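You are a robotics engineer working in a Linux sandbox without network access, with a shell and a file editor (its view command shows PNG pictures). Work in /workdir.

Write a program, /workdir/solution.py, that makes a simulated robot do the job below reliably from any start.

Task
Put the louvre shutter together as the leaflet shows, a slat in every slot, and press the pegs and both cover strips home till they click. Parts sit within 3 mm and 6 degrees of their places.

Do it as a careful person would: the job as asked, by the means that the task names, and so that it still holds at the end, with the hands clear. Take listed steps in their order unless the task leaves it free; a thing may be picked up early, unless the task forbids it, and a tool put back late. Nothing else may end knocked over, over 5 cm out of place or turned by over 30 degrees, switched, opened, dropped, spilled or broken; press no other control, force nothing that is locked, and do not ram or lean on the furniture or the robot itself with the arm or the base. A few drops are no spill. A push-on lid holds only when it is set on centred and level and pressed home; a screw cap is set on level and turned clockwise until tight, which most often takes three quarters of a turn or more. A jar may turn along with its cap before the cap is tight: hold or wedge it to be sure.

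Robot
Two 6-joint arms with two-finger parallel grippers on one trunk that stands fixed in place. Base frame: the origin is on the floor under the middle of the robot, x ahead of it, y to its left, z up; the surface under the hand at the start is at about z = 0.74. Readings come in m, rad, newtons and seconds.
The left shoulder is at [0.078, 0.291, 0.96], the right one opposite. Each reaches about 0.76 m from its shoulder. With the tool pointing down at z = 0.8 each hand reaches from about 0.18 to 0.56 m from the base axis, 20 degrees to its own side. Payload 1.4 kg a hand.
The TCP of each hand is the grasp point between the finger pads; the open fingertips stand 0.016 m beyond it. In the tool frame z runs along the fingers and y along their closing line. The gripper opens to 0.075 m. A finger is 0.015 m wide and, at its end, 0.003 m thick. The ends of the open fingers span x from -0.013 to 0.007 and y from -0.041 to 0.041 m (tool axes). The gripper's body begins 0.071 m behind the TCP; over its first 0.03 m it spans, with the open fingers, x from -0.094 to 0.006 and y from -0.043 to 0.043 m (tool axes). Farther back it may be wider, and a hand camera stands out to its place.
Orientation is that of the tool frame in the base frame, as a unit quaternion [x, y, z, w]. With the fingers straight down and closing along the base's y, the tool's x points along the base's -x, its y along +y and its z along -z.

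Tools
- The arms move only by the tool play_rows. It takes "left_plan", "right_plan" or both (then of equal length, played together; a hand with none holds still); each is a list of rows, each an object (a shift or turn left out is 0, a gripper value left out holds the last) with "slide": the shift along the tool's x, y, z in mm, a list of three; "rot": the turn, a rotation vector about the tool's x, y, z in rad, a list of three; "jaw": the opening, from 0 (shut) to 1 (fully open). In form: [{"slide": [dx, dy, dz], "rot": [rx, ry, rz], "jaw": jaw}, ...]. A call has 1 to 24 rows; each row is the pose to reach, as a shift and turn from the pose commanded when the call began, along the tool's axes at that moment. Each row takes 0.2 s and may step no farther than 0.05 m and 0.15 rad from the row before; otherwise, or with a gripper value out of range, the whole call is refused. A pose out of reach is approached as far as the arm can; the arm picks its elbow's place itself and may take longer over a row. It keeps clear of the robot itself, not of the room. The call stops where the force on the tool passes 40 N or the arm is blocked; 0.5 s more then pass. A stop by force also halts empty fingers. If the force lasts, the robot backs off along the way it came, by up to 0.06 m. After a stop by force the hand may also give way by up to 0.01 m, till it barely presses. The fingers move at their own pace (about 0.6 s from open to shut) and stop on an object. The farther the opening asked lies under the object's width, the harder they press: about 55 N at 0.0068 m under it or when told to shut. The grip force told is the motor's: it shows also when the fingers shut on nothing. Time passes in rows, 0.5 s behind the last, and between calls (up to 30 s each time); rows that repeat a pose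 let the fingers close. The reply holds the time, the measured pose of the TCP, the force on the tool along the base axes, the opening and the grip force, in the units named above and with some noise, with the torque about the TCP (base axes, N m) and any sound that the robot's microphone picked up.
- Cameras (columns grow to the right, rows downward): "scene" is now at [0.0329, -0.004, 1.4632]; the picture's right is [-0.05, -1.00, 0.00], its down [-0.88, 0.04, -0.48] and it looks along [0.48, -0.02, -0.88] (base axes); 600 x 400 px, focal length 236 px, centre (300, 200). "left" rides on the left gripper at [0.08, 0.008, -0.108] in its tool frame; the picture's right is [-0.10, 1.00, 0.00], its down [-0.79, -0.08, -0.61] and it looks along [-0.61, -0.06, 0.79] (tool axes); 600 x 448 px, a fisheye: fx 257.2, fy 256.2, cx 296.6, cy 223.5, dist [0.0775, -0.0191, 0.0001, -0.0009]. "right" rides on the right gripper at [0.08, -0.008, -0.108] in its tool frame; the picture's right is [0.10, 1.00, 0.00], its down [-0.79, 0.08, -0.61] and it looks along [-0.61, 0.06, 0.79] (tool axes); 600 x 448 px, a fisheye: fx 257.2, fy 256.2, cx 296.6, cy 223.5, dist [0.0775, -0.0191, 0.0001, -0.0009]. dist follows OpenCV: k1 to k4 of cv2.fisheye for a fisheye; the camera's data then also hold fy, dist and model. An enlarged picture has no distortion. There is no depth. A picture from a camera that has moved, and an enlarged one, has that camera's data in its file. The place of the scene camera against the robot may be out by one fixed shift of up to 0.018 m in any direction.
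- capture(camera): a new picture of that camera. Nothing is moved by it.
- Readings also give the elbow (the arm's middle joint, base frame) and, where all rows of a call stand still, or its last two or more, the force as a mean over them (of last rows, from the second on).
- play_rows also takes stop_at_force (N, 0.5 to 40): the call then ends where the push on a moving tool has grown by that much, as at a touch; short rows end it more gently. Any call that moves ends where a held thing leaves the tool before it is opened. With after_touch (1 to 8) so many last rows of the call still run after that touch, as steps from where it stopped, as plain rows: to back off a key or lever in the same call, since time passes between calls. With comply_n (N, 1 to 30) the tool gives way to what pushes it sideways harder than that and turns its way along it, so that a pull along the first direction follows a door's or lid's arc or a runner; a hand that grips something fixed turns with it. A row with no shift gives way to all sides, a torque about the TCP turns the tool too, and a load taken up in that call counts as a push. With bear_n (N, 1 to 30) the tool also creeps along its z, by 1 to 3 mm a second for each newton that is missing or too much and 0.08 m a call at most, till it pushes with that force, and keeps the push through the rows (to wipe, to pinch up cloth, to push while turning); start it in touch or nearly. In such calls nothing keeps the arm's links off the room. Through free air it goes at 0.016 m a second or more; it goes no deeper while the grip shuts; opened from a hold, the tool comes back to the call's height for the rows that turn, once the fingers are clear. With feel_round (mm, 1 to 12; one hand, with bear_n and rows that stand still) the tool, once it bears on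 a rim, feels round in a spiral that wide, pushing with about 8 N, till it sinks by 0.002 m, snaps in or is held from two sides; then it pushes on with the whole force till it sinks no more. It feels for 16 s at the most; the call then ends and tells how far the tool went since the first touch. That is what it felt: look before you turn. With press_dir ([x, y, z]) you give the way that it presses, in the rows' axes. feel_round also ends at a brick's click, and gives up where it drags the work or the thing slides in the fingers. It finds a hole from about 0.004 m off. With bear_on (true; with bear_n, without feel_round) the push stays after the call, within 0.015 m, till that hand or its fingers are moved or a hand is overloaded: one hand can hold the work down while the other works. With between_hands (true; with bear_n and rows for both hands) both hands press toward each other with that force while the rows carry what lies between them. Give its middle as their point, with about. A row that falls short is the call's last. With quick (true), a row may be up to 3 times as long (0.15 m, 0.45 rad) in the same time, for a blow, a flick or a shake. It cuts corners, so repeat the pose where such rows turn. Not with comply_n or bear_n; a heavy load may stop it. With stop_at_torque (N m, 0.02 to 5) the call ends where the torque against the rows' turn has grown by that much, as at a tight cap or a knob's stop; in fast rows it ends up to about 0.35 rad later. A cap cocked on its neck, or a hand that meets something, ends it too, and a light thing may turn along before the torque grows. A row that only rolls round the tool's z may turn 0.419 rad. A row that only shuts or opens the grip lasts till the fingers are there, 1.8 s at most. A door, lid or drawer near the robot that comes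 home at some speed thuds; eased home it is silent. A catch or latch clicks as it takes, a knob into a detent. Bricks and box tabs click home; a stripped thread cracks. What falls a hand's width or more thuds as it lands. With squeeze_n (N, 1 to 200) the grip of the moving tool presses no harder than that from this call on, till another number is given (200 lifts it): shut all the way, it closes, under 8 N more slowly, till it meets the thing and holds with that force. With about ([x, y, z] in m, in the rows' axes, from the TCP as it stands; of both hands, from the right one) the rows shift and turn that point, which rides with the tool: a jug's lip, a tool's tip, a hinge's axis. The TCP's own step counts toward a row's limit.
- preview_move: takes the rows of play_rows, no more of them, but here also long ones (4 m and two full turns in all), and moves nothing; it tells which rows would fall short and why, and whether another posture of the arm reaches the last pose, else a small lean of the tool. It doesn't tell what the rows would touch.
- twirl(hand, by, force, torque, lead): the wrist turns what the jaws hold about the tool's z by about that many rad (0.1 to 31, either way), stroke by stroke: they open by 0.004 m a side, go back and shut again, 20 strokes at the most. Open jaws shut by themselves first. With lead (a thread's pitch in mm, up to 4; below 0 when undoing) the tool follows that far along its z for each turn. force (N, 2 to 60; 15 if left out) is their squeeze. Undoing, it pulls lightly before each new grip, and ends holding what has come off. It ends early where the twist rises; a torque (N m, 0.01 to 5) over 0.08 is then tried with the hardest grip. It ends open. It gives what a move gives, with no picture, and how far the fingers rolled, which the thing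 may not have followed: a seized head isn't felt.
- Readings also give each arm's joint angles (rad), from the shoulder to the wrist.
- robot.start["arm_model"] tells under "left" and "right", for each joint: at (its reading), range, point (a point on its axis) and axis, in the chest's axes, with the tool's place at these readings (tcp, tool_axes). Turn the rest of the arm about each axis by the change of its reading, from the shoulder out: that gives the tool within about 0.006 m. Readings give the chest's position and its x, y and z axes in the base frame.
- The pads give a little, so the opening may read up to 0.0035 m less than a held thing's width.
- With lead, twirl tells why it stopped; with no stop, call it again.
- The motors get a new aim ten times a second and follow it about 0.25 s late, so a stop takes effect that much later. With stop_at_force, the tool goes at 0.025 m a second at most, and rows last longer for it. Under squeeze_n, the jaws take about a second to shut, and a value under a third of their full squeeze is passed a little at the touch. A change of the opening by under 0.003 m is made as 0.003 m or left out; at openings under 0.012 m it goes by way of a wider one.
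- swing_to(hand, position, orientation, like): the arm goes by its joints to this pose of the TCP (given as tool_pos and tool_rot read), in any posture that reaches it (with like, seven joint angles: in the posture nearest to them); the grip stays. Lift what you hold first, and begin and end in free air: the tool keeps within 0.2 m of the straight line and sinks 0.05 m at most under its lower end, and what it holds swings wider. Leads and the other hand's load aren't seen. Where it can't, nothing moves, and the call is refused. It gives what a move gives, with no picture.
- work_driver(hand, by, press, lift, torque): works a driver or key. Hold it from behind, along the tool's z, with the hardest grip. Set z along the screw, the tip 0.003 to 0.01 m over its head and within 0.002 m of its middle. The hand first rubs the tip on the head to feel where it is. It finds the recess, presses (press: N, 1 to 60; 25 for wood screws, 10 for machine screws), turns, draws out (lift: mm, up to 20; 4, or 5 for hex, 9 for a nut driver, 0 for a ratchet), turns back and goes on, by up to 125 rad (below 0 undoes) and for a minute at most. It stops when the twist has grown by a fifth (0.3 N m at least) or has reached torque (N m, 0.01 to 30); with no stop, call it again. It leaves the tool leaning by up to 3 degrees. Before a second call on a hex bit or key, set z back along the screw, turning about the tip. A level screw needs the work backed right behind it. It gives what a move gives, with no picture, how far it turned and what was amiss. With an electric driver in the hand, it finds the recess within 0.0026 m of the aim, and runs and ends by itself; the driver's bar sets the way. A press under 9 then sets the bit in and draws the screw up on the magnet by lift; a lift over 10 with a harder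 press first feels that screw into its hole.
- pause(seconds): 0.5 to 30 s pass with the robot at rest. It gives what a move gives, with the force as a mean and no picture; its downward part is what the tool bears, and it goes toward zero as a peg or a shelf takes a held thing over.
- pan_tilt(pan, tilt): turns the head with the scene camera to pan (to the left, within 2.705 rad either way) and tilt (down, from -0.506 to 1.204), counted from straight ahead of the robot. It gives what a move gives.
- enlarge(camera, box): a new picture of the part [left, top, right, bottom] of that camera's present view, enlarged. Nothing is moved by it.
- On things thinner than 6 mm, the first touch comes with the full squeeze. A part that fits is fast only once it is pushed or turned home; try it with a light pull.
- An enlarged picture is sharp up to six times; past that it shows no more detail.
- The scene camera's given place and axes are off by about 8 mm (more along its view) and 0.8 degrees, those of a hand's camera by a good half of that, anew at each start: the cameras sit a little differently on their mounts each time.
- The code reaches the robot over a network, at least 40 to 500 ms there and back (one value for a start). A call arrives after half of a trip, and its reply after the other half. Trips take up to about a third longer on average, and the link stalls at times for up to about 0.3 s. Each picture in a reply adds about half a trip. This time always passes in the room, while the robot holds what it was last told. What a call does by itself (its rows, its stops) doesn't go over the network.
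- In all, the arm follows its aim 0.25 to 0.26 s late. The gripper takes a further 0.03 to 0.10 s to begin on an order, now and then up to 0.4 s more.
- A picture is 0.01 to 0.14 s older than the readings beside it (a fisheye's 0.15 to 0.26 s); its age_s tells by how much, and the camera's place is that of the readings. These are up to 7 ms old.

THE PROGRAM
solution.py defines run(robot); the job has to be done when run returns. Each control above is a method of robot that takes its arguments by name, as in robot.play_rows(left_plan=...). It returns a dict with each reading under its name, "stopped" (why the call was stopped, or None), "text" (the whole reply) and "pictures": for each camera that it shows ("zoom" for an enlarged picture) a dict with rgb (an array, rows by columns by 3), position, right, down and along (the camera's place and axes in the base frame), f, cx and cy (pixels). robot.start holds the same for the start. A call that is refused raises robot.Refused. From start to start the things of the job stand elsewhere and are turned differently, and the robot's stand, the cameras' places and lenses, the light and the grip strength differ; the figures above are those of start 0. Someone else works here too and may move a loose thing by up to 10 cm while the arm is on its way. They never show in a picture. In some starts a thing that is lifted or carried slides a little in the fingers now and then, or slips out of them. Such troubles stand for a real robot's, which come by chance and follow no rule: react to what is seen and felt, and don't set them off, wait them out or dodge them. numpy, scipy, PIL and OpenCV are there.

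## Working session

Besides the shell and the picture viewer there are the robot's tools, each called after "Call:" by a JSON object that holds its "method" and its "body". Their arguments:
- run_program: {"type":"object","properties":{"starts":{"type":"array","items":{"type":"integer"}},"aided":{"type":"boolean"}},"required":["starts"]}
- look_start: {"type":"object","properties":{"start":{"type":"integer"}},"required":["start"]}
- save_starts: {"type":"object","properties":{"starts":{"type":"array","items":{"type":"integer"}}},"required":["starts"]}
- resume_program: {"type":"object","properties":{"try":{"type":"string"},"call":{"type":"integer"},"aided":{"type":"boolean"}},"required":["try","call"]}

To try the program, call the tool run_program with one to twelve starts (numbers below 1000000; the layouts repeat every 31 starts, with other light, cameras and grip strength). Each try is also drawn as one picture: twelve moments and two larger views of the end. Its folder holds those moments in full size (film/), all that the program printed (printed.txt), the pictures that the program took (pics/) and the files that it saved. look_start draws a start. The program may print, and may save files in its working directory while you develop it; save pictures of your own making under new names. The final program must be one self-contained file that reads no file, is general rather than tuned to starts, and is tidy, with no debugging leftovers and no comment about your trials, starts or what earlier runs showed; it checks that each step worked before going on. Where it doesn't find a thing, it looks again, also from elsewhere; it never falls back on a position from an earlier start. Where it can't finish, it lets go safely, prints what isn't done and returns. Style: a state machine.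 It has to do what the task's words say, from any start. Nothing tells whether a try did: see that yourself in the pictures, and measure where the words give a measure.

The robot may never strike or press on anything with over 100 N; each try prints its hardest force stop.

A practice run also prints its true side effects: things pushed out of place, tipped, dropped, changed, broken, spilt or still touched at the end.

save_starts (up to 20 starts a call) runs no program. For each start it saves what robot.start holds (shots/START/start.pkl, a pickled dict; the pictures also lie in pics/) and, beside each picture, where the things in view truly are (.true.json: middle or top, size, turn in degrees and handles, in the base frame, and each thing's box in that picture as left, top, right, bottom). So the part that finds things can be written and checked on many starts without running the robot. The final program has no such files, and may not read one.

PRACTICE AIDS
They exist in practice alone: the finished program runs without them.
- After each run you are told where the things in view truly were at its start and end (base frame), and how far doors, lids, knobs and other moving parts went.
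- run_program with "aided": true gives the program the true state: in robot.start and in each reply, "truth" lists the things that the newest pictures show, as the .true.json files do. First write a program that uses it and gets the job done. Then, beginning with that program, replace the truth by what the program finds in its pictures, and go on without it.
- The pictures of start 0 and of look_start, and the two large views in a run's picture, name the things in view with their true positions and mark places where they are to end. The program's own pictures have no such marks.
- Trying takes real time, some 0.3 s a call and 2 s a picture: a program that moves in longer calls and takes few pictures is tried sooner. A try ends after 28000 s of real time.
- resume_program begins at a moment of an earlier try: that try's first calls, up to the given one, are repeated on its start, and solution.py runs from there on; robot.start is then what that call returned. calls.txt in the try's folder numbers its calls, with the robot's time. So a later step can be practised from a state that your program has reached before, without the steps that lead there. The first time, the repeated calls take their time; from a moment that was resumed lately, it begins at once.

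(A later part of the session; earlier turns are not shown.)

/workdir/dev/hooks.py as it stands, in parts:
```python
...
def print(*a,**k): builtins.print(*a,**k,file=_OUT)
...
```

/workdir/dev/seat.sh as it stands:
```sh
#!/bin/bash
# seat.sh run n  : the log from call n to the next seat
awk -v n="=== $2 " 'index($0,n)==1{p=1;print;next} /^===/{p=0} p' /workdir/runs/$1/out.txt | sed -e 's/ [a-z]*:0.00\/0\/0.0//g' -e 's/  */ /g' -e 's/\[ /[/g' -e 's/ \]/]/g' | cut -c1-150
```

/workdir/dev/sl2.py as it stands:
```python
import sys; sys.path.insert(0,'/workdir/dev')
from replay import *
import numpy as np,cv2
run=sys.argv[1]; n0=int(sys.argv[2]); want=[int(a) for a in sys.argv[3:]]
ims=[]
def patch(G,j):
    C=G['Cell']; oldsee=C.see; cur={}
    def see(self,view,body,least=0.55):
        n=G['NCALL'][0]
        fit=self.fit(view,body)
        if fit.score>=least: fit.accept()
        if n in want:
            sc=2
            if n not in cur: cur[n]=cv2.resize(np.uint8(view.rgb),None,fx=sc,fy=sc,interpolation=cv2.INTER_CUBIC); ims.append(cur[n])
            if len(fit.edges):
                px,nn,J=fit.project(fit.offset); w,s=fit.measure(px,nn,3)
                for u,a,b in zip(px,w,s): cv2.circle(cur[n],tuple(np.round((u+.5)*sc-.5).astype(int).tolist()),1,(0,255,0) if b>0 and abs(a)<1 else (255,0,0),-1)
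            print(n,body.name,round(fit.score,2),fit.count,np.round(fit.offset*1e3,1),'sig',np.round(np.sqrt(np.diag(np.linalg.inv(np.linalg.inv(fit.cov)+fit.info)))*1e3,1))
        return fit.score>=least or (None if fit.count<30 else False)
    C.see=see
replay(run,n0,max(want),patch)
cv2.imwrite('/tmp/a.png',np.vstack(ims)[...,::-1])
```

```bash
cd /workdir && cat dev/sl1.py; dev/seat.sh 033_start5 482 | grep -v look | head -60; dev/seat.sh 033_start5 281 | grep -v look;  dev/seat.sh 033_start5 325 | grep -v look; dev/seat.sh 033_start5 388 | grep -v look
```

```text
import sys; sys.path.insert(0,'/workdir/dev')
from replay import *
import numpy as np,glob,re
run=sys.argv[1]
def patch(G,j):
    np.set_printoptions(formatter={'float':lambda v:f'{v:5.1f}'},linewidth=220)
    W=G['Worker']; old=W.look; A,B=j.kit.stiles; inv,apply,shift=G['inv'],G['apply'],G['shift']
    def show(tag,hand):
        seat=j.seat; part=hand.held
        if seat.name!='slat' or not part: return
        o=[]
        for st,U in ((A,A.world()@seat.local),(B,B.world()@shift(y=0.156)@seat.local)):
            e=apply(inv(U)@part.world(),[(s*0.067,0,-0.016) for s in(-1,1)]); e=e[np.argmax(e[:,0]*(1 if st is A else -1))]
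            near=np.linalg.norm(apply(U,e)-hand.camera.world()[:3,3])<0.17
            o.append(f"{'near' if near else 'far '} back {(abs(e[0])-0.068)*1e3:5.1f} up {e[1]*1e3:5.1f} togo {(e[2]+0.016)*1e3:5.1f}")
        print(G['NCALL'][0],tag,hand.name[0],j.kit.seats.index(seat),' | '.join(o),hand.force)
    def look(self,hand,parts,around=None):
        r=old(self,hand,parts,around)
        if A in parts: show('look ',hand)
        return r
    W.look=look
    def say(h,*tag):
        if tag[0] in('slide',): show(tag[0],h)
    G['say']=say
txt=open(f'/workdir/runs/{run}/out.txt').read()
n0=int(sys.argv[2])
try: replay(run,n0,n0+int(sys.argv[3]),patch)
except KeyError: pass
=== 482 t=835.4 wall=1522 seat 15 left slat True 1.9 roll -0.1 held [0.5 0. 21.] pitch -0.0
487 l at grasp [-0.9 1.3 3.6 -2.1 -1.9 -6.4] F [-2. -0.2 0.4] w 21.1
493 l ready [0. 2.9 -0.6 -3.4 -14.4 -4.2] F [-1. 0.6 0.6] w 5.0
495 l ready [-1.7 1. -1.6 -0. -6.7 -0.] F [-0.9 -1. -1.1] w 5.0
497 l ready [-2.8 -1.2 -2.2 -0.1 -2.4 3.5] F [-1.3 1.8 1.] w 5.0
498 l slide 0.0 1 36.4 [-3.4 -5.1 1.2 -0.2 -8.2 7.6] F [-1.7 0.1 1.9] w 5.0
499 l slide 0.0 1 35.2 [-3.3 -6.8 1.1 11.9 -5.8 0.2] F [-0.6 1.9 2.6] w 5.0
505 l ready [-1.5 0.6 -1.1 0. 0. 0.] F [-0.9 0.8 1.1] w 5.0
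507 l ready [-0.5 0. -1. 0.1 0. 1.4] F [0.3 0.7 0.7] w 5.0
508 l slide 0.0 1 36.1 [-5.9 -7.3 1.6 17.2 -14.8 11.7] F [-0.2 1.2 1.8] w 5.0
509 l slide 0.0 1 34.2 [-6.9 -9. 2. 29. -22.3 10.8] F [-0.9 2.1 3.] w 5.0
515 l ready [-2.2 -0.9 -1.6 0. 0. 0.] F [2.5 -0.6 -0.8] w 5.0
517 l ready [-1.2 -0.5 -1.9 1. 0. 2.2] F [1.2 0.2 0.3] w 5.0
519 l ready [-0.6 -1.8 -1.4 8.8 -0. 3.5] F [0.4 0.4 0.7] w 5.0
520 l slide 0.0 1 37.2 [0.7 -3.2 0.1 5.7 -0.1 -25.1] F [-0.9 2.2 3.1] w 5.0
521 l slide 0.0 1 35.7 [0.3 -3.3 0.3 4.8 -0.2 -37.3] F [-0.5 2.5 3.3] w 5.0
527 l ready [-1.4 -1.5 -2.5 0. 0. 0.] F [-1.9 1.5 3.2] w 5.0
529 l ready [-1. -1.6 -2.4 -0.1 0. 4.5] F [-2.9 1.1 1.4] w 5.0
531 l ready [-1.1 -2.9 -1.2 4. 0. 8.1] F [-0.7 0.5 1.6] w 5.0
532 l slide 0.0 1 37.5 [-5.1 -8.5 0.9 16.8 -2.2 6.2] F [-0.7 1.6 4.2] w 5.0
538 l ready [-1.5 -1.8 -1.8 0. 0. -0.4] F [1.2 0.5 1.2] w 5.0
540 l ready [0.3 -1.9 -1.5 0.1 -0. -5.6] F [-0.9 0.2 1.3] w 5.0
542 l ready [1.4 -1.9 -1.5 0.6 -0. -4.] F [0.7 0.1 2.4] w 5.0
543 l slide 0.0 1 40.7 [0.7 -2.5 0.6 12.6 0.5 -33.2] F [-0.1 3.4 4.4] w 5.0
549 l ready [-0.4 -1.8 -3.5 0. 0. 0.] F [-0.8 -0.6 0.5] w 5.0
551 l ready [-2.2 -2. -2.5 0. 0. 6.2] F [-1.8 1.5 1.7] w 5.0
553 l ready [-1.8 -2.4 -1.7 7.9 -0.5 11.5] F [0.7 0.5 1.] w 5.0
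554 l slide 0.0 1 39.7 [-5.2 -6.6 1.5 26.6 -11. 8.5] F [-1.9 2.3 4.5] w 5.0
Setback: the slat does not enter its seat
Setback: a pose is out of reach
Setback: a pose is out of reach
Setback: a pose is out of reach
Setback: a pose is out of reach
Setback: a pose is out of reach
Setback: a pose is out of reach
END [1, 1, 1, 1, 1, 1, 1, 1, 1, 1, 1, 1, 1, 1, 1, 0, 0, 0, 0]
wall calls/pics [1289. 336.] cpu 133
=== 281 t=527.0 wall=980 seat 8 left slat True 1.2 roll 0.0 held [0.5 0. 21.] pitch -0.0
287 l at grasp [0.8 0.6 -1.5 3.6 1.5 4.1] F [-0.6 0.1 0.5] w 20.5
293 l ready [-2.6 0.3 -1.6 -0. -0. 4.1] F [-1.9 0.1 0.1] w 5.0
295 l ready [-0.6 -1.1 -1.6 -0. -0. 4.6] F [-0.8 0. -0.1] w 5.0
296 l slide 0.0 1 33.6 [-2.1 -4. 0.8 -0. -1.2 7.1] F [-1.7 0.8 0.6] w 5.0
297 l slide 0.0 1 31.8 [-3.8 -5.6 1.3 2.7 -9.1 7.8] F [-1.9 2.7 3.1] w 5.0
303 l ready [-3.5 -1.4 -2.4 -0. -0. 3.4] F [0.2 0.5 -0.6] w 5.0
305 l ready [-0. 1. -2.7 -0. -0. 0.6] F [-1.1 0.4 0.3] w 5.0
306 l slide 0.0 1 34.9 [-1.9 -3.4 0.7 3.9 -0. 3.1] F [-0.2 0.8 -0.1] w 5.0
307 l slide 0.0 1 32.9 [-5.4 -5.2 1.5 16.3 -11.3 8.1] F [-2.7 3.8 2.4] w 5.0
313 l ready [-0. 1.9 -0.4 1.7 -1.9 0.] F [-1.2 0.8 0.2] w 5.0
315 l ready [0.4 -0.5 0.1 0. -0.7 -0.] F [-0.7 1.1 0.6] w 5.0
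316 l slide 0.0 1 30.3 [-0.3 -2.1 0.6 0. 0. -2.9] F [-0.4 1.1 -0.1] w 5.0
317 l slide 0.0 1 25.6 [-1.3 -2.3 0.7 1. 0. -1.7] F [-1.4 0.6 -0.1] w 5.0
318 l slide 0.0 1 24.0 [-1.2 -2. 1.1 5.1 -5.1 -2.8] F [-0.1 0.6 0.7] w 5.0
319 l slide 0.0 1 9.7 [1.2 -0.8 0.1 1.4 0. -1.7] F [-1.5 1.4 0.7] w 5.0
320 l slide 0.2 1 1.5 [-0.8 -0.4 0.2 0. 0. -2.6] F [-2.2 1.3 2.2] w 5.0
321 l slide 0.7 1 0.9 [-0.8 -0.9 0.1 0. 0. -2.4] F [-0.9 1.2 0.9] w 5.0
 seated slat 0.9 [0.6 0.5 -0. -10.2 -2.4 5.9]
=== 325 t=594.4 wall=1096 seat 9 left slat True 1.2 roll 0.0 held [0.5 0. 21.] pitch -0.0
330 l at grasp [-2.6 1.9 0.1 -7.3 -4. 4.6] F [0.4 1. 0.3] w 20.1
336 l ready [-0.7 0. -2.7 -0. -0. 3.6] F [-1.2 1.3 -0.1] w 5.0
337 l slide 0.0 1 31.4 [-0.1 -2. 0.3 -0. -0. 1.5] F [-0.7 0.7 0.5] w 5.0
338 l slide 0.0 1 25.0 [-0. -2. 0.5 0. 0. 0.] F [-1.3 0.6 -0.6] w 5.0
339 l slide 0.0 1 12.1 [-1.2 -0.4 0.4 0. 0. 0.] F [-1.3 -0.3 0.5] w 5.0
340 l slide 0.5 1 -0.3 [0.3 -1.1 0.4 0. -0.2 0.] F [-1.4 1.1 0.9] w 5.0
 seated slat 0.0 [0.5 0. -1.5 -10.9 -2.8 2.8]
=== 388 t=695.1 wall=1271 seat 12 left slat True 1.3 roll 0.0 held [0.5 0. 21.] pitch -0.0
393 l at grasp [0.3 0.9 0.4 1.1 -2.2 4.2] F [0. 0.3 0.3] w 20.1
399 l ready [-1.8 -2.1 -2.1 -0. -13.4 0.] F [-4.2 1.6 1.3] w 5.0
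401 l ready [-1.9 -2.3 -2. -0.1 -3.7 2.5] F [-0.9 0.8 0.3] w 5.0
403 l ready [-0.2 -1.1 -1.2 -0. 0. 0.3] F [-0.3 0.6 -0.2] w 5.0
404 l slide 0.0 1 36.2 [-4.2 -2. 1.3 -0.1 -10.1 1.6] F [-0.5 1.3 1.8] w 5.0
405 l slide 0.0 1 33.7 [-6.5 -4.2 1.7 5.8 -16.3 10.2] F [-1.7 2.7 3.] w 5.0
411 l ready [1.1 2.6 1.2 -0. 0. 0.9] F [-1. 1.4 0.5] w 5.0
413 l ready [0.3 0.2 -1.2 -0.1 0. 3.7] F [-1.4 0. 0.3] w 5.0
414 l slide 0.0 1 30.5 [-0.5 -1.6 0.4 0.4 0. 0.] F [-1.5 0.1 0.3] w 5.0
415 l slide 0.0 1 25.0 [0.3 -1.6 0.4 2.7 0. 0.] F [-0.2 -0.2 0.7] w 5.0
416 l slide 0.0 1 23.2 [-0.1 -1.9 0.3 1. 0. 0.] F [0.7 0.1 -0.6] w 5.0
417 l slide 0.0 1 8.0 [-0.2 0. 0. 1.3 -0. -1.8] F [-1.4 1.7 1.] w 5.0
418 l slide 0.0 1 0.1 [-0.1 -0.5 0.1 0.9 -0. -1.4] F [-2.3 1.2 0.8] w 5.0
 seated slat 0.1 [0.4 -0.2 -2.2 -8. -2.2 -0.1]
```

```bash
cd /workdir && for n in 334 413 536 673; do dev/seat.sh 033_start9 $n | grep -v look; done
```

```text
=== 334 t=716.9 wall=1241 seat 8 left slat True 1.7 roll 0.0 held [-1.5 0. 21.8] pitch -0.2
340 l at grasp [1.4 0.3 0.4 4.1 -0.7 -0.] F [-0.1 -0.1 0.2] w 19.9
346 l ready [-1.5 1.6 0.6 -4.1 -0. 0.8] F [-0.3 0.3 0.4] w 4.8
348 l ready [-1.7 -1.2 0.3 0. 0. 0.] F [-1.1 0.4 0.1] w 4.8
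350 l ready [0.3 1.4 -0.1 0.1 3.3 0.4] F [-0.7 0.8 0.7] w 4.8
351 l slide 0.0 1 33.6 [-3.5 -5.6 1. 0.8 0. 3.9] F [-2.1 2.8 3.1] w 4.8
352 l slide 0.0 1 32.1 [-3.9 -7.3 1.1 11.8 0.1 -2.5] F [-2.3 4.2 4.2] w 4.8
358 l ready [-1.5 0.8 -0.7 0. 0. 0.] F [-1. 0.3 0.] w 4.8
360 l ready [0.5 -0.1 -1.3 0. 0. 0.] F [-1.3 0.4 0.3] w 4.8
361 l slide 0.0 1 35.0 [-3.7 -5.3 1.2 12. 0. -2.2] F [-0.9 2.1 3.] w 4.8
362 l slide 0.0 1 33.2 [-5.1 -6.1 1.3 24.2 0.1 5.7] F [-1.6 2. 2.2] w 4.8
368 l ready [-0.7 2.5 -1.6 -0.1 8.5 -0.] F [-0.5 0.2 -0.5] w 4.8
370 l ready [0.2 0.9 -1.1 0.3 7.8 -0.1] F [-1.4 0.5 0.3] w 4.8
371 l slide 0.0 1 35.5 [-3.9 -4.1 1.1 9.1 0. -1.5] F [-1.7 2.7 2.3] w 4.8
372 l slide 0.0 1 34.2 [-4.4 -5. 1.4 15.6 0.1 4.1] F [-2.8 4.7 4.1] w 4.8
378 l ready [-1.2 -0. -0.4 -0.5 -0. -2.1] F [-0.1 1. 0.3] w 4.8
379 l slide 0.0 1 35.0 [-2.8 -4.4 1.5 6.5 -1. -0.9] F [-1.5 2.3 1.9] w 4.8
380 l slide 0.0 1 32.1 [-4.3 -7. 2.8 15.7 -14.5 11.5] F [0.3 1.1 2.2] w 4.8
386 l ready [-1.1 -2.4 -0. 6.3 -2.2 -1.1] F [-0.1 0.2 -0.1] w 4.8
388 l ready [0.6 -1.6 -1.7 4.7 0. -1.2] F [-0.8 0.8 0.9] w 4.8
390 l ready [0. -2.1 -1.3 6.4 0. -1.6] F [-3.2 2.6 0.2] w 4.8
391 l slide 0.0 1 28.8 [-1.3 -1.5 0.6 3.3 0. -0.8] F [-0.8 -0.1 1.1] w 4.8
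392 l slide 0.0 1 24.9 [-2.3 -1.2 1.1 7.7 0.1 -2.] F [-1.1 0.2 1.3] w 4.8
393 l slide 0.0 1 8.7 [-0. 0.2 0.5 0.9 -2.2 -2.4] F [-0.8 0.2 0.3] w 4.8
394 l slide 0.0 1 5.2 [-1.7 -1.6 0.4 -0.6 0. -10.1] F [-1.3 3.2 2.3] w 4.8
395 l slide 1.2 1 5.1 [-1.4 -1.4 0.4 3.6 0.1 -9.7] F [2.5 -0.1 0.9] w 4.8
396 l slide 2.4 1 5.2 [-1.5 -1.2 0.4 5.2 0.1 -7.9] F [1.5 0.2 2.2] w 4.8
397 l slide 3.5 1 5.4 [-1.7 -1. 0.5 5.5 0.1 -8.2] F [1.2 -0.1 2.6] w 4.8
 seated slat 5.4 [0.7 0.9 21.3 2.7 -1.6 12.8]
407 r tamped 2 1.5 [0.7 -0.2 -1.7 4.2 5.5 -2.7] F [1.2 0.6 2.1] w 0.0
408 r tamped 3 1.8 [1.1 0.3 -2.1 2.4 -1.7 -9.5] F [1.1 3.9 3.4] w 0.0
409 r tamped 4 1.8 [0.5 0.4 -2. 0. -5.9 -6.8] F [-0.1 3.7 5.1] w 0.0
410 r tamped 4 1.2 [0.8 -0.1 -1.5 2.2 -1.5 -4.9] F [-1.7 2.1 5.1] w 0.0
 to go 12.7
=== 413 t=862.7 wall=1484 seat 9 left slat True 1.6 roll 0.0 held [0.5 0. 21.] pitch -0.0
419 l at grasp [-0.7 0.5 0.7 2.6 -5. -3.7] F [0.8 0. 0.7] w 19.9
425 l ready [-4. -3.4 -1.3 -0.1 -13.7 2.] F [0.2 2. 0.2] w 4.8
427 l ready [-0.2 -2.6 -0. -0.1 0. 3.3] F [-1.2 0.3 0.7] w 4.8
429 l ready [-0.4 -1.5 -1.5 0. 0. 0.] F [-1.5 1.4 -0.4] w 4.8
430 l slide 0.0 1 31.7 [-0.9 -1.4 0.9 1.7 -1.8 -2.1] F [-1.6 0.9 0.3] w 4.8
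431 l slide 0.0 1 27.5 [-1.8 -1.5 1.1 10. -5.9 -1.7] F [-1. 1.6 -0.2] w 4.8
432 l slide 0.0 1 25.5 [-1. -1.6 0.9 9.9 -1.6 -1.4] F [-1.4 0.6 -0.9] w 4.8
433 l slide 0.0 1 25.4 [-1. -1.4 0.9 9.7 -1.6 -1.6] F [-1.2 -0.5 0.9] w 4.8
435 l slide 0.0 1 10.6 [0.7 -1. 0.1 9. 0.1 -4.3] F [-1.4 1.6 0.1] w 4.8
436 l slide 0.2 1 2.8 [0.4 -1.8 0.4 2.4 5. -3.4] F [-3.1 2.9 1.7] w 4.8
437 l slide 0.8 1 2.7 [0.1 -2.4 0.3 8.6 2.8 0.4] F [1.6 -1.4 2.] w 4.8
438 l slide 2.0 1 1.5 [0.3 -1.7 0.2 11.3 1.8 1.5] F [0.1 1.6 3.6] w 4.8
439 l slide 2.0 1 1.5 [-0.2 -2. 0.2 7.7 2. 0.5] F [-2.1 4. 2.9] w 4.8
440 l slide 3.2 1 0.9 [0.4 -2.4 0.2 12.1 1. 5.9] F [0.7 2.2 4.6] w 4.8
 seated slat 0.9 [0.7 0. 0.6 -7.4 -2.9 -4.5]
=== 536 t=1090.4 wall=1918 seat 13 left slat True 1.5 roll 0.0 held [0.5 0. 21.] pitch -0.0
541 l at grasp [0.4 2.4 2. -11.7 -0.1 4.4] F [-5.2 0.2 0.1] w 19.9
547 l ready [-2.9 -0.2 -1.2 0. 0. 0.] F [-0.5 1.2 -0.2] w 4.8
549 l ready [-1. -0.8 -1.6 0. 0. 0.] F [-0.5 -0.3 1.3] w 4.8
551 l ready [-1. -0.1 0.2 -0. -0. 0.2] F [-1.7 0.4 0.1] w 4.8
552 l slide 0.0 1 34.4 [-4.8 -5.6 1.1 -0.4 -9.4 14.1] F [-2.1 1.1 1.2] w 4.8
553 l slide 0.0 1 32.0 [-6.5 -7.9 1.6 14.9 -15.8 14.2] F [-2.1 1.2 2.6] w 4.8
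559 l ready [-0.6 1.9 -1.8 0. 0. 0.] F [-1.6 1.7 0.2] w 4.8
561 l ready [0.2 0.1 -1.2 0. 0. 0.] F [-0.7 0.7 0.9] w 4.8
562 l slide 0.0 1 35.9 [-4. -5.7 1. 10.4 -7.5 9.2] F [-1.7 1.4 1.] w 4.8
563 l slide 0.0 1 33.4 [-5.4 -7.9 1.6 22.9 -17.5 17.7] F [0.2 1.1 2.9] w 4.8
569 l ready [-0.6 0.5 -0.2 -0. -0.1 0.] F [-1.2 1.1 0.3] w 4.8
570 l slide 0.0 1 33.7 [-1.4 -3.1 0.5 10.1 -0. -5.4] F [-1.9 1.6 2.7] w 4.8
571 l slide 0.0 1 30.9 [-2. -3.5 0.2 13.7 -0.1 -20.5] F [-1. 3.5 3.2] w 4.8
577 l ready [0.4 0.6 -1.8 0.2 -0. -3.7] F [-1.6 1.1 0.4] w 4.8
578 l slide 0.0 1 36.9 [-5.9 -6.1 0.7 12.6 -4.7 6.7] F [-1.5 1.7 3.3] w 4.8
579 l slide 0.0 1 33.5 [-6.4 -9.6 1.5 27.1 -17.4 17.9] F [1. 0.9 2.1] w 4.8
585 l ready [-1.1 -0.8 0.2 -0. -2. 0.3] F [0.1 0.1 0.3] w 4.8
586 l slide 0.0 1 34.3 [-1.5 -2.8 0.4 10. -0.1 -8.] F [-0.3 1.7 0.6] w 4.8
587 l slide 0.0 1 32.5 [-1.8 -3.7 0.2 14.1 -0.1 -19.2] F [-1.2 2.3 2.2] w 4.8
593 l ready [-2.1 0.9 -2.6 0.1 -0. -1.1] F [-1.3 1.4 1.5] w 4.8
595 l ready [0.7 -2.1 -0. 0.9 -0. -0.1] F [0.3 0.7 1.] w 4.8
597 l ready [1.2 -0.4 -1.5 0.1 -0. 0.] F [-0.6 1.3 1.2] w 4.8
598 l slide 0.0 1 36.9 [-5.4 -6.5 0.8 14.8 -6. 3.3] F [-2.4 1. 2.7] w 4.8
599 l slide 0.0 1 32.8 [-6.7 -9.8 1.2 25.1 -12.3 19.] F [-1.5 1.4 3.3] w 4.8
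Setback: the slat does not enter its seat
609 l ready [2.4 -0.1 -0.4 1.8 -0. 1.4] F [0.8 0.5 0.7] w 4.8
611 l ready [-0.3 1.7 -1.4 -0.4 0. 5.6] F [-1. -0.6 1.4] w 4.8
613 l ready [-0.1 -0.9 0.9 -0. 0. 0.1] F [-0.9 -0.3 -0.4] w 4.8
614 l slide 0.0 1 6.4 [-0.2 -1. 0.2 2.4 -0. 0.2] F [-2.2 -0.9 1.9] w 4.8
615 l slide 0.0 1 6.2 [-0.1 -1.1 0.2 3.1 -0. 0.2] F [1.2 0. 4.1] w 4.8
617 l slide 0.0 1 6.4 [-0.4 0. 0.1 8.3 -0. 0.6] F [-1.6 -0.5 3.2] w 4.8
618 l slide 1.2 1 6.3 [-0.3 0.5 0.1 2.8 -0. 0.2] F [-2.5 -0.1 1.4] w 4.8
619 l slide 2.4 1 6.3 [-0.2 0.5 0.5 -0. -3.8 -0.] F [-1. 0.5 4.4] w 4.8
620 l slide 3.5 1 6.4 [-0.5 0.6 0.5 -0. -4.4 -0.] F [-0.7 -0.5 5.5] w 4.8
 seated slat 6.4 [0.4 1.2 -1.2 -16.7 0.2 -3.1]
=== 673 t=1339.5 wall=2368 seat 15 left slat True 2.3 roll -0.2 held [0.5 0. 21.] pitch -0.0
678 l at grasp [-0.1 0.2 2. 1.2 -1.6 -0.2] F [-1.8 -0.3 -0.2] w 21.8
685 l ready [-2.3 -1.9 -0.6 0.1 -7.4 0.] F [-0.8 0.5 0.6] w 4.8
687 l ready [-0.2 -1.9 -1.7 -0. -3.4 0.7] F [-0.8 0.7 0.5] w 4.8
689 l ready [-1.4 -1.9 -0.8 -0.2 -7.2 3.8] F [0.3 -0.5 -0.1] w 4.8
690 l slide 0.0 1 31.2 [1.1 -1.1 0.2 0. 0. 0.] F [-1.3 0.7 1.7] w 4.8
691 l slide 0.0 1 28.9 [-0.6 -2.6 0.1 -0.1 0. 1.6] F [-2.4 1.4 2.7] w 4.8
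697 l ready [0.7 -1. -1.7 6.4 0.1 0.6] F [0. 0.6 0.6] w 4.8
698 l slide 0.0 1 32.6 [1. -0.9 0.5 1.1 0. 0.1] F [-1.8 1. 2.] w 4.8
699 l slide 0.0 1 30.2 [-0.8 -2.7 0.4 3.7 0. 0.4] F [-2.7 1.8 3.8] w 4.8
705 l ready [4.5 -3.2 -5. 1.6 11.5 -17.5] F [-2.2 1. 1.6] w 4.8
707 l ready [1.6 -1.4 2.6 3.8 2.2 0.4] F [-0.3 0.9 0.7] w 4.8
709 l ready [-2. -2.4 -0. 3. 0.1 11.1] F [0. -0.4 0.4] w 4.8
710 l slide 0.0 1 32.2 [-2.6 -1.3 0.2 5.6 0.1 2.4] F [-1.9 2. 2.5] w 4.8
711 l slide 0.0 1 29.7 [-3.7 -2. 0.6 9.9 -6. 12.9] F [-1.3 1.2 2.1] w 4.8
717 l ready [1. -1.5 -1.8 -0. -0. 0.1] F [-1. 0.4 0.1] w 4.8
719 l ready [0.9 -1. -0.2 0.5 0. 0.] F [-1.9 1.2 -0.3] w 4.8
721 l ready [-0.1 -1.5 -0.7 3.2 -3.8 1.] F [-0.1 0.2 -0.5] w 4.8
722 l slide 0.0 1 33.8 [0. -0.7 0.2 3.5 0. 0.3] F [-2. 1.3 2.2] w 4.8
723 l slide 0.0 1 31.3 [-1.6 -3. -0.1 6.9 0.1 0.7] F [-1.1 1.4 0.4] w 4.8
729 l ready [1.5 -3.5 -5. 4.8 0. -9.] F [-0.9 2.6 2.6] w 4.8
731 l ready [1. -3.6 -4.4 12.1 1.4 -8.2] F [-1.5 1.6 2.3] w 4.8
733 l ready [-1.4 -1.9 2.1 8.5 0.1 6.5] F [0.1 0.6 0.7] w 4.8
734 l slide 0.0 1 24.6 [-1.4 -2.2 0.1 7.6 0.1 6.7] F [-0.8 0.1 0.9] w 4.8
735 l slide 0.0 1 13.5 [0.6 -1.3 0.4 1.7 0.3 -1.1] F [-1.1 2.5 1.9] w 4.8
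736 l slide 0.9 1 10.4 [-0. -3.8 0.9 14.7 9.4 -20.9] F [-1.1 4.9 4.5] w 4.8
737 l slide 3.4 1 10.3 [0.6 -3.8 0.9 16.7 7.4 -15.] F [3. 1.2 3.3] w 4.8
738 l slide 3.5 1 10.2 [0.6 -3.8 0.8 14.9 6.6 -14.6] F [3.4 2. 2.4] w 4.8
743 l ready [3. -0.8 -1.4 0.5 2.6 -4.7] F [-1. 0.1 -0.3] w 4.8
745 l ready [-0.4 -1.1 -1.5 0.1 -0. -0.6] F [-1.8 0.2 0.] w 4.8
746 l slide 0.0 1 35.5 [-3.1 -2.3 -0.1 3.2 0. 2.2] F [-0.2 1. 0.5] w 4.8
747 l slide 0.0 1 32.6 [-4.2 -4.4 0.6 12.3 -9.4 10.8] F [-1.6 2.5 4.2] w 4.8
Setback: the slat does not enter its seat
Setback: a pose is out of reach
Setback: a pose is out of reach
Setback: a pose is out of reach
Setback: a pose is out of reach
Setback: a pose is out of reach
Setback: a pose is out of reach
END [1, 1, 1, 1, 1, 1, 1, 1, 1, 1, 1, 1, 1, 1, 1, 0, 0, 0, 0]
wall calls/pics [1991. 506.] cpu 167
```

```bash
cd /workdir && cp -r src src_033 && python3 dev/sl1.py 033_start5 281 42 2>&1 | grep -v "^[0-9]* [lr] look" | cut -c1-150;  python3 dev/sl1.py 033_start9 536 62 2>&1 | grep -v "^[0-9]* [lr] look" | cut -c1-150; python3 dev/sl1.py 033_start9 673 75 2>&1 | grep -v "^[0-9]* [lr] look" | cut -c1-150
```

```text
291 look  l 8 near back  45.5 up  12.3 togo  72.6 | far  back -48.7 up  12.7 togo  71.5 [ -0.2   0.0   0.6]
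293 look  l 8 near back  -4.1 up  -3.3 togo  43.2 | far  back   1.0 up  -2.1 togo  44.0 [ -1.9   0.1   0.1]
295 look  l 8 near back  -2.1 up  -2.0 togo  43.0 | far  back  -0.9 up  -0.7 togo  44.0 [ -0.8   0.0  -0.1]
296 slide l 8 near back  -3.6 up   0.7 togo  32.0 | far  back   0.6 up   2.4 togo  33.7 [ -1.7   0.8   0.6]
297 slide l 8 near back  -5.6 up   2.4 togo  29.3 | far  back   2.5 up   4.1 togo  32.0 [ -1.9   2.7   3.1]
298 look  l 8 near back  -5.3 up   1.5 togo  30.4 | far  back   2.2 up   4.2 togo  33.0 [ -1.9   2.7   3.1]
301 look  l 8 near back  47.8 up  13.9 togo  66.1 | far  back -50.9 up  14.8 togo  65.1 [  0.4  -0.8   0.5]
303 look  l 8 near back  -5.0 up  -1.6 togo  44.0 | far  back   1.9 up  -0.4 togo  44.8 [  0.2   0.5  -0.6]
305 look  l 8 near back  -1.5 up  -3.8 togo  44.2 | far  back  -1.6 up  -3.1 togo  45.2 [ -1.1   0.4   0.3]
306 slide l 8 near back  -3.4 up   0.6 togo  33.5 | far  back   0.3 up   1.7 togo  35.0 [ -0.2   0.8  -0.1]
307 slide l 8 near back  -7.4 up   2.5 togo  29.9 | far  back   4.3 up   4.3 togo  33.0 [ -2.7   3.8   2.4]
308 look  l 8 near back  -5.9 up   1.5 togo  31.1 | far  back   2.7 up   4.1 togo  33.8 [ -2.7   3.8   2.4]
311 look  l 8 near back  45.1 up  14.4 togo  67.4 | far  back -48.3 up  15.2 togo  69.1 [  0.9   0.1   0.8]
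313 look  l 8 near back   0.2 up  -4.1 togo  41.5 | far  back  -3.3 up  -4.3 togo  43.3 [ -1.2   0.8   0.2]
315 look  l 8 near back   0.7 up  -2.1 togo  41.0 | far  back  -3.8 up  -1.9 togo  42.7 [ -0.7   1.1   0.6]
316 slide l 8 near back  -0.0 up  -0.0 togo  29.1 | far  back  -3.1 up  -0.7 togo  30.3 [ -0.4   1.1  -0.1]
317 slide l 8 near back  -1.0 up   0.1 togo  24.1 | far  back  -2.1 up  -0.4 togo  25.6 [ -1.4   0.6  -0.1]
318 slide l 8 near back  -1.2 up   0.1 togo  21.8 | far  back  -2.0 up  -0.6 togo  24.0 [ -0.1   0.6   0.7]
319 slide l 8 near back   0.2 up   0.2 togo   9.5 | far  back  -3.4 up   0.0 togo   9.6 [ -1.5   1.4   0.7]
320 slide l 8 near back  -1.8 up  -0.3 togo   1.1 | far  back  -1.3 up  -0.5 togo   1.5 [ -2.2   1.3   2.2]
321 slide l 8 near back  -1.8 up   0.3 togo   0.8 | far  back  -1.3 up   0.0 togo   0.9 [ -0.9   1.2   0.9]
545 look  l 13 near back  49.7 up  14.5 togo  63.7 | far  back -52.8 up  13.6 togo  70.3 [ -0.7  -0.3   0.6]
547 look  l 13 near back  -4.4 up  -2.4 togo  42.1 | far  back   1.4 up  -2.2 togo  44.0 [ -0.5   1.2  -0.2]
549 look  l 13 near back  -2.5 up  -2.0 togo  42.9 | far  back  -0.4 up  -1.4 togo  44.3 [ -0.5  -0.3   1.3]
551 look  l 13 near back  -2.4 up  -2.9 togo  41.1 | far  back  -0.5 up  -1.9 togo  42.5 [ -1.7   0.4   0.1]
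552 slide l 13 near back  -6.6 up   1.7 togo  31.6 | far  back   3.6 up   4.6 togo  34.7 [ -2.1   1.1   1.2]
553 slide l 13 near back  -8.4 up   4.6 togo  28.4 | far  back   5.4 up   7.4 togo  32.4 [ -2.1   1.2   2.6]
554 look  l 13 near back  -7.9 up   5.1 togo  27.9 | far  back   4.9 up   8.0 togo  31.9 [ -2.1   1.2   2.6]
557 look  l 13 near back  45.8 up  15.1 togo  65.0 | far  back -48.8 up  16.3 togo  69.8 [  2.0   0.2  -0.4]
559 look  l 13 near back  -2.1 up  -4.6 togo  42.9 | far  back  -0.8 up  -4.2 togo  44.6 [ -1.6   1.7   0.2]
561 look  l 13 near back  -1.2 up  -2.9 togo  42.4 | far  back  -1.6 up  -2.3 togo  44.0 [ -0.7   0.7   0.9]
562 slide l 13 near back  -5.6 up   2.5 togo  33.4 | far  back   2.7 up   4.6 togo  36.3 [ -1.7   1.4   1.0]
563 slide l 13 near back  -7.3 up   4.7 togo  29.5 | far  back   4.4 up   7.8 togo  33.8 [  0.2   1.1   2.9]
564 look  l 13 near back  -7.0 up   4.9 togo  29.1 | far  back   4.1 up   8.0 togo  33.4 [  0.2   1.1   2.9]
567 look  l 13 near back  47.8 up  15.3 togo  68.5 | far  back -50.7 up  16.1 togo  70.8 [  1.0  -0.8  -0.1]
569 look  l 13 near back  -0.2 up  -3.3 togo  41.2 | far  back  -2.6 up  -2.7 togo  43.1 [ -1.2   1.1   0.3]
570 slide l 13 near back  -1.0 up   1.4 togo  32.3 | far  back  -1.8 up   0.5 togo  34.0 [ -1.9   1.6   2.7]
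571 slide l 13 near back  -1.6 up   2.9 togo  30.2 | far  back  -1.2 up  -0.0 togo  31.1 [ -1.0   3.5   3.2]
572 look  l 13 near back   0.1 up   3.7 togo  30.1 | far  back  -2.9 up   1.3 togo  30.5 [ -1.0   3.5   3.2]
575 look  l 13 near back  46.8 up  14.4 togo  67.0 | far  back -49.6 up  14.4 togo  68.0 [  0.4  -0.6  -0.5]
577 look  l 13 near back  -2.9 up  -2.8 togo  43.5 | far  back   0.0 up  -3.4 togo  44.2 [ -1.6   1.1   0.4]
578 slide l 13 near back  -9.2 up   3.2 togo  34.7 | far  back   6.3 up   4.9 togo  37.2 [ -1.5   1.7   3.3]
579 slide l 13 near back -10.1 up   6.6 togo  29.7 | far  back   7.2 up   9.6 togo  34.0 [  1.0   0.9   2.1]
580 look  l 13 near back  -9.2 up   6.7 togo  28.5 | far  back   6.3 up   9.9 togo  33.0 [  1.0   0.9   2.1]
583 look  l 13 near back  44.0 up  12.5 togo  67.6 | far  back -46.8 up  13.1 togo  68.9 [  0.9   0.1  -0.1]
585 look  l 13 near back   0.5 up  -2.2 togo  40.7 | far  back  -3.3 up  -1.3 togo  42.8 [  0.1   0.1   0.3]
586 slide l 13 near back   0.1 up   1.2 togo  33.1 | far  back  -2.9 up  -0.0 togo  34.6 [ -0.3   1.7   0.6]
587 slide l 13 near back  -0.2 up   3.1 togo  31.7 | far  back  -2.6 up   0.3 togo  32.8 [ -1.2   2.3   2.2]
588 look  l 13 near back   1.4 up   3.8 togo  31.1 | far  back  -4.2 up   1.2 togo  31.7 [ -1.2   2.3   2.2]
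591 look  l 13 near back  50.2 up  15.0 togo  68.1 | far  back -53.0 up  15.0 togo  69.2 [  1.8  -0.3  -0.9]
593 look  l 13 near back  -6.6 up  -3.3 togo  44.0 | far  back   3.8 up  -3.6 togo  45.0 [ -1.3   1.4   1.5]
595 look  l 13 near back  -3.7 up  -0.3 togo  41.8 | far  back   0.9 up  -0.4 togo  42.5 [  0.3   0.7   1.0]
597 look  l 13 near back  -3.2 up  -2.1 togo  43.1 | far  back   0.5 up  -2.1 togo  44.0 [ -0.6   1.3   1.2]
598 slide l 13 near back  -9.9 up   3.9 togo  34.6 | far  back   7.1 up   5.1 togo  37.3 [ -2.4   1.0   2.7]
683 look  l 15 near back  43.5 up  15.3 togo  62.6 | far  back -47.0 up  17.6 togo  76.9 [  0.3   0.1   0.1]
685 look  l 15 near back  -4.0 up  -1.1 togo  41.0 | far  back   1.2 up  -0.2 togo  43.8 [ -0.8   0.5   0.6]
687 look  l 15 near back  -1.9 up  -1.1 togo  42.5 | far  back  -0.9 up  -0.1 togo  44.8 [ -0.8   0.7   0.5]
689 look  l 15 near back  -3.2 up  -1.3 togo  41.3 | far  back   0.4 up   0.1 togo  44.1 [  0.3  -0.5  -0.1]
690 slide l 15 near back  -0.3 up  -1.9 togo  30.7 | far  back  -2.4 up  -1.0 togo  31.6 [ -1.3   0.7   1.7]
691 slide l 15 near back  -2.0 up  -0.5 togo  28.6 | far  back  -0.8 up   0.6 togo  29.0 [ -2.4   1.4   2.7]
692 look  l 15 near back  -1.0 up  -0.4 togo  28.8 | far  back  -1.8 up   1.2 togo  29.2 [ -2.4   1.4   2.7]
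695 look  l 15 near back  44.7 up  13.8 togo  67.0 | far  back -47.5 up  14.6 togo  67.6 [  1.8  -1.2   0.8]
697 look  l 15 near back  -0.9 up  -1.5 togo  43.5 | far  back  -1.8 up  -1.1 togo  44.0 [  0.0   0.6   0.6]
698 slide l 15 near back  -0.3 up  -1.7 togo  32.4 | far  back  -2.4 up  -1.4 togo  32.2 [ -1.8   1.0   2.0]
699 slide l 15 near back  -2.1 up  -0.1 togo  29.9 | far  back  -0.6 up   0.7 togo  29.5 [ -2.7   1.8   3.8]
700 look  l 15 near back  -0.9 up  -0.4 togo  30.5 | far  back  -1.9 up   1.3 togo  30.2 [ -2.7   1.8   3.8]
703 look  l 15 near back  45.7 up  12.5 togo  69.8 | far  back -48.5 up  13.0 togo  67.8 [  1.4  -0.2   0.1]
705 look  l 15 near back   4.7 up   2.0 togo  48.7 | far  back  -7.5 up  -0.5 togo  46.3 [ -2.2   1.0   1.6]
707 look  l 15 near back   2.3 up  -1.3 togo  40.2 | far  back  -5.0 up  -0.4 togo  39.1 [ -0.3   0.9   0.7]
709 look  l 15 near back  -1.6 up  -1.1 togo  41.8 | far  back  -1.2 up   1.2 togo  41.9 [  0.0  -0.4   0.4]
710 slide l 15 near back  -2.2 up  -1.5 togo  31.1 | far  back  -0.5 up  -0.4 togo  32.6 [ -1.9   2.0   2.5]
711 slide l 15 near back  -3.4 up  -1.4 togo  27.5 | far  back   0.7 up   1.1 togo  30.2 [ -1.3   1.2   2.1]
712 look  l 15 near back  -2.2 up  -0.7 togo  27.3 | far  back  -0.5 up   2.2 togo  29.9 [ -1.3   1.2   2.1]
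715 look  l 15 near back  43.2 up  11.8 togo  63.5 | far  back -45.9 up  13.7 togo  64.8 [  0.9   0.2   0.1]
717 look  l 15 near back  -2.4 up  -1.5 togo  43.0 | far  back  -0.3 up  -0.6 togo  44.8 [ -1.0   0.4   0.1]
719 look  l 15 near back  -2.3 up  -1.9 togo  41.4 | far  back  -0.4 up  -1.2 togo  43.1 [ -1.9   1.2  -0.3]
721 look  l 15 near back  -3.5 up  -1.4 togo  41.6 | far  back   0.8 up  -0.5 togo  43.9 [ -0.1   0.2  -0.5]
722 slide l 15 near back  -3.1 up  -1.8 togo  33.0 | far  back   0.4 up  -1.7 togo  34.2 [ -2.0   1.3   2.2]
723 slide l 15 near back  -4.8 up   0.4 togo  31.0 | far  back   2.1 up   0.9 togo  31.6 [ -1.1   1.4   0.4]
724 look  l 15 near back  -4.2 up  -0.4 togo  30.8 | far  back   1.5 up   0.8 togo  31.7 [ -1.1   1.4   0.4]
727 look  l 15 near back  44.6 up  11.4 togo  67.6 | far  back -47.3 up  11.6 togo  68.1 [  1.2  -0.5   0.2]
729 look  l 15 near back   2.5 up   1.8 togo  47.6 | far  back  -5.2 up   0.4 togo  46.8 [ -0.9   2.6   2.6]
731 look  l 15 near back   2.1 up   2.1 togo  47.0 | far  back  -4.8 up   0.7 togo  46.0 [ -1.5   1.6   2.3]
733 look  l 15 near back   0.4 up  -1.1 togo  39.5 | far  back  -3.1 up   0.5 togo  40.1 [  0.1   0.6   0.7]
734 slide l 15 near back   0.3 up  -0.9 togo  23.9 | far  back  -3.0 up   0.7 togo  25.0 [ -0.8   0.1   0.9]
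735 slide l 15 near back   0.3 up   0.5 togo  13.2 | far  back  -3.0 up   0.4 togo  13.1 [ -1.1   2.5   1.9]
736 slide l 15 near back  -0.0 up   4.8 togo  10.1 | far  back  -2.7 up   1.9 togo   8.8 [ -1.1   4.9   4.5]
737 slide l 15 near back   0.5 up   4.5 togo  10.0 | far  back  -3.3 up   2.4 togo   9.0 [  3.0   1.2   3.3]
738 slide l 15 near back   0.5 up   4.4 togo   9.9 | far  back  -3.2 up   2.3 togo   8.9 [  3.4   2.0   2.4]
741 look  l 15 near back  43.3 up  10.0 togo  69.0 | far  back -46.0 up  12.8 togo  66.1 [  1.3  -0.1  -1.4]
743 look  l 15 near back  -1.6 up  -1.3 togo  44.4 | far  back  -1.1 up  -2.1 togo  43.2 [ -1.0   0.1  -0.3]
745 look  l 15 near back  -5.0 up  -1.4 togo  43.4 | far  back   2.3 up  -1.6 togo  43.4 [ -1.8   0.2   0.0]
746 slide l 15 near back  -7.4 up  -0.7 togo  34.5 | far  back   4.7 up   0.4 togo  35.8 [ -0.2   1.0   0.5]
747 slide l 15 near back  -8.8 up   1.3 togo  30.0 | far  back   6.1 up   3.3 togo  33.0 [ -1.6   2.5   4.2]
748 look  l 15 near back  -7.6 up   1.6 togo  29.6 | far  back   4.8 up   4.3 togo  33.1 [ -1.6   2.5   4.2]
```

```bash
cd /workdir && cat dev/replay.py; python3 - <<'E'
import pickle
C=pickle.load(open('/workdir/runs/033_start9/calls.pkl','rb'))
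for c in C:
    if c['n'] in (688,690,691,704,728,730,732,734,735,738):
        t=c['r'].get('truth')
        print(c['n'],c['r']['left_tool_pos'],[ (x['name'][:8],x['centre'],x.get('yaw'),x.get('tilt')) for x in t or [] if 'slat' in x['name'] and x['centre'][2]>0.76 and x['centre'][1]<0.15])
print([c for c in C if c['n']==688][0]['r'].keys())
print([c for c in C if c['n']==688][0]['r'].get('truth'))
E
```

```text
"""replay(run, state_n, until, hook): re-runs a try's own program on its recorded replies."""
import pickle,sys,types,io,os,builtins
class Done(BaseException): pass
def replay(run,n0,until,patch=None,quiet=True):
    d=f'/workdir/runs/{run}'
    calls={c['n']:c for c in pickle.load(open(d+'/calls.pkl','rb'))}
    pics={}; f=open(d+'/logs.pkl','rb')
    while True:
        try: l=pickle.load(f); pics[l['n']]=l
        except EOFError: break
    os.makedirs('/tmp/rp',exist_ok=True); os.chdir('/tmp/rp')
    m=types.ModuleType('<run_path>'); sys.modules['<run_path>']=m; G=m.__dict__
    exec(compile(open(d+'/solution.py').read(),'sol','exec'),G)
    G['_alias']=lambda:None; G['save_state']=lambda j:None
    G['print']=(lambda *a,**k:None) if quiet else builtins.print
    class Robot:
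        class Refused(Exception): pass
        def __getattr__(s,name):
            def f(**a):
                n=G['NCALL'][0]+1
                if n>until: raise Done
                if name in('capture','enlarge'):
                    l=pics[n]; assert l['cam']==a['camera'],(n,l['cam'],a)
                    return {'pictures':{a['camera'] if name=='capture' else 'zoom':l['pic']}}
                assert calls[n]['control']==name
                return calls[n]['r']
            return f
    j,G['NCALL'][0]=pickle.load(open(f'{d}/state_{n0}.pkl','rb')); j.cell.robot=Robot()
    last=max(n for n,l in pics.items() if n<=n0 and l['cam']=='scene' and l['box'] is None)
    j.cell.overview=G['View'](pics[last]['pic'],j.cell.head)
    if patch: patch(G,j)
    try: j.run(j.choose)
    except Done: pass
    return G,j
688 [0.4409, 0.022, 0.7991] [('louvre s', [0.441, 0.011, 0.787], -89.0, 41)]
690 [0.438, 0.0143, 0.7897] [('louvre s', [0.438, 0.003, 0.777], -89.0, 41)]
691 [0.4396, 0.0117, 0.7885] [('louvre s', [0.439, 0.0, 0.776], -89.0, 42)]
704 [0.4325, 0.0232, 0.8029] [('louvre s', [0.431, 0.012, 0.79], -86.0, 41)]
728 [0.4309, 0.022, 0.802] [('louvre s', [0.43, 0.01, 0.79], -86.0, 41)]
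730 [0.4311, 0.0205, 0.8012] [('louvre s', [0.43, 0.009, 0.789], -86.0, 42)]
732 [0.4326, 0.0173, 0.7951] [('louvre s', [0.432, 0.006, 0.783], -88.0, 42)]
734 [0.4333, 0.0073, 0.7836] [('louvre s', [0.433, -0.004, 0.771], -88.0, 42)]
735 [0.4338, -0.0009, 0.7757] [('louvre s', [0.433, -0.012, 0.763], -87.0, 41)]
738 [0.4338, -0.0053, 0.7741] [('louvre s', [0.433, -0.017, 0.762], -86.0, 41)]
dict_keys(['stopped', 'text', 'time', 'left_tool_pos', 'left_tool_rot', 'left_force', 'left_mean force', 'left_ft_torque', 'left_grip_width', 'left_grip_force', 'left_joint angles', 'left_elbow', 'right_tool_pos', 'right_tool_rot', 'right_force', 'right_mean force', 'right_ft_torque', 'right_grip_width', 'right_grip_force', 'right_joint angles', 'right_elbow', "left joints allow a turn about the tool's z of", 'chest position', 'chest axes', 'head pan, tilt', 'truth'])
[{'name': 'slotted stile', 'centre': [0.362, -0.091, 0.756], 'size': [0.31, 0.036, 0.032], 'yaw': 91.0, 'tilt': 0, 'foot_top_z': [0.74, 0.772]}, {'name': 'slotted stile', 'centre': [0.518, -0.089, 0.756], 'size': [0.31, 0.036, 0.032], 'yaw': 91.0, 'tilt': 0, 'foot_top_z': [0.74, 0.772]}, {'name': 'tenoned rail', 'centre': [0.443, -0.227, 0.756], 'size': [0.036, 0.172, 0.032], 'yaw': 91.0, 'tilt': 0, 'foot_top_z': [0.74, 0.772]}, {'name': 'tenoned rail', 'centre': [0.436, 0.047, 0.756], 'size': [0.036, 0.172, 0.032], 'yaw': 91.0, 'tilt': 0, 'foot_top_z': [0.74, 0.772]}, {'name': 'louvre slat', 'centre': [0.443, -0.19, 0.757], 'size': [0.006, 0.134, 0.032], 'yaw': 91.0, 'tilt': 41, 'foot_top_z': [0.743, 0.771]}, {'name': 'louvre slat', 'centre': [0.442, -0.165, 0.757], 'size': [0.006, 0.134, 0.032], 'yaw': 91.0, 'tilt': 41, 'foot_top_z': [0.743, 0.771]}, {'name': 'louvre slat', 'centre': [0.441, -0.14, 0.757], 'size': [0.006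, 0.134, 0.032], 'yaw': 91.0, 'tilt': 41, 'foot_top_z': [0.743, 0.771]}, {'name': 'louvre slat', 'centre': [0.441, -0.115, 0.757], 'size': [0.006, 0.134, 0.032], 'yaw': -89.0, 'tilt': 41, 'foot_top_z': [0.743, 0.771]}, {'name': 'louvre slat', 'centre': [0.439, -0.09, 0.757], 'size': [0.006, 0.134, 0.032], 'yaw': -89.0, 'tilt': 41, 'foot_top_z': [0.743, 0.771]}, {'name': 'louvre slat', 'centre': [0.44, -0.065, 0.757], 'size': [0.006, 0.134, 0.032], 'yaw': -89.0, 'tilt': 41, 'foot_top_z': [0.743, 0.771]}, {'name': 'louvre slat', 'centre': [0.439, -0.04, 0.757], 'size': [0.006, 0.134, 0.032], 'yaw': -89.0, 'tilt': 41, 'foot_top_z': [0.743, 0.771]}, {'name': 'louvre slat', 'centre': [0.441, 0.011, 0.787], 'size': [0.006, 0.134, 0.032], 'yaw': -89.0, 'tilt': 41, 'foot_top_z': [0.763, 0.81]}, {'name': 'louvre slat', 'centre': [0.641, 0.261, 0.768], 'size': [0.006, 0.134, 0.032], 'yaw': 4.0, 'tilt': 0, 'foot_top_z': [0.752, 0.784]}, {'name': 'walnut peg', 'centre': [0.362, 0.046, 0.764], 'size': [0.008, 0.008, 0.041], 'yaw': 170.0, 'tilt': 0, 'foot_top_z': [0.744, 0.785]}, {'name': 'walnut peg', 'centre': [0.511, 0.048, 0.764], 'size': [0.008, 0.008, 0.041], 'yaw': -167.0, 'tilt': 0, 'foot_top_z': [0.744, 0.785]}, {'name': 'walnut peg', 'centre': [0.369, -0.228, 0.764], 'size': [0.008, 0.008, 0.041], 'yaw': 131.0, 'tilt': 0, 'foot_top_z': [0.743, 0.784]}]
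```

```bash
cd /workdir && python3 dev/sl2.py 033_start9 673 692 705 729 2>&1 | grep -v " look" | tail -20
```

```text
692 slat 0.65 86 [-0.   0.1  0.3 -1.9 -0.9 -0.5] sig [0.2 0.1 2.  2.6 9.5 1.3]
692 stile 0.96 178 [-0.3 -1.3  0.7  0.4  0.3  3.2] sig [0.1 0.1 0.2 2.  0.9 0.7]
692 stile 0.95 124 [-0.2  0.1 -0.2  0.6 -0.2 -1.1] sig [0.1 0.1 0.1 1.4 1.  1.1]
692 rail 0.95 78 [ 0.   0.  -0.1  0.2  0.4  0.1] sig [0.2 0.2 0.1 1.1 1.3 1.3]
692 rail 0.89 100 [-0.3  0.3 -0.3 -1.3  1.4  2.2] sig [0.2 0.1 0.2 1.  1.5 0.9]
705 slat 0.73 78 [ 0.  -0.   0.1 -0.9 -0.9  0.1] sig [0.2 0.1 2.  1.9 8.7 1. ]
705 stile 0.95 181 [-1.2  2.3  0.8  2.7 -0.2 -2.9] sig [0.1 0.1 0.2 2.  0.9 0.6]
705 stile 0.88 136 [-0.9  0.1  0.5 -3.7  0.8 -2.9] sig [0.2 0.1 0.1 1.5 0.9 1. ]
705 rail 0.97 78 [ 0.   0.  -0.2  0.4 -0.2  0.1] sig [0.2 0.2 0.1 1.1 1.4 1.1]
705 rail 0.95 103 [-0.1 -0.  -0.1 -0.5  0.7  0.8] sig [0.2 0.1 0.2 0.9 1.5 0.9]
729 slat 0.73 82 [ 0.1 -0.   0.2 -0.4 -3.9  0.1] sig [ 0.3  0.1  1.7  1.4 17.6  0.7]
729 stile 0.95 186 [-1.5  1.7  0.8  2.2  0.3 -2. ] sig [0.1 0.1 0.2 2.  0.9 0.6]
729 stile 0.79 137 [-0.5  0.2  0.  -0.8  0.5 -1.8] sig [0.2 0.1 0.1 1.6 1.  1.1]
729 rail 0.99 78 [-0.  -0.  -0.1  0.4 -0.4 -0.1] sig [0.2 0.2 0.1 1.1 1.4 1.1]
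729 rail 0.95 103 [ 0.1 -0.2 -0.  -0.3 -0.1 -0.2] sig [0.2 0.1 0.2 0.9 1.5 0.9]
```

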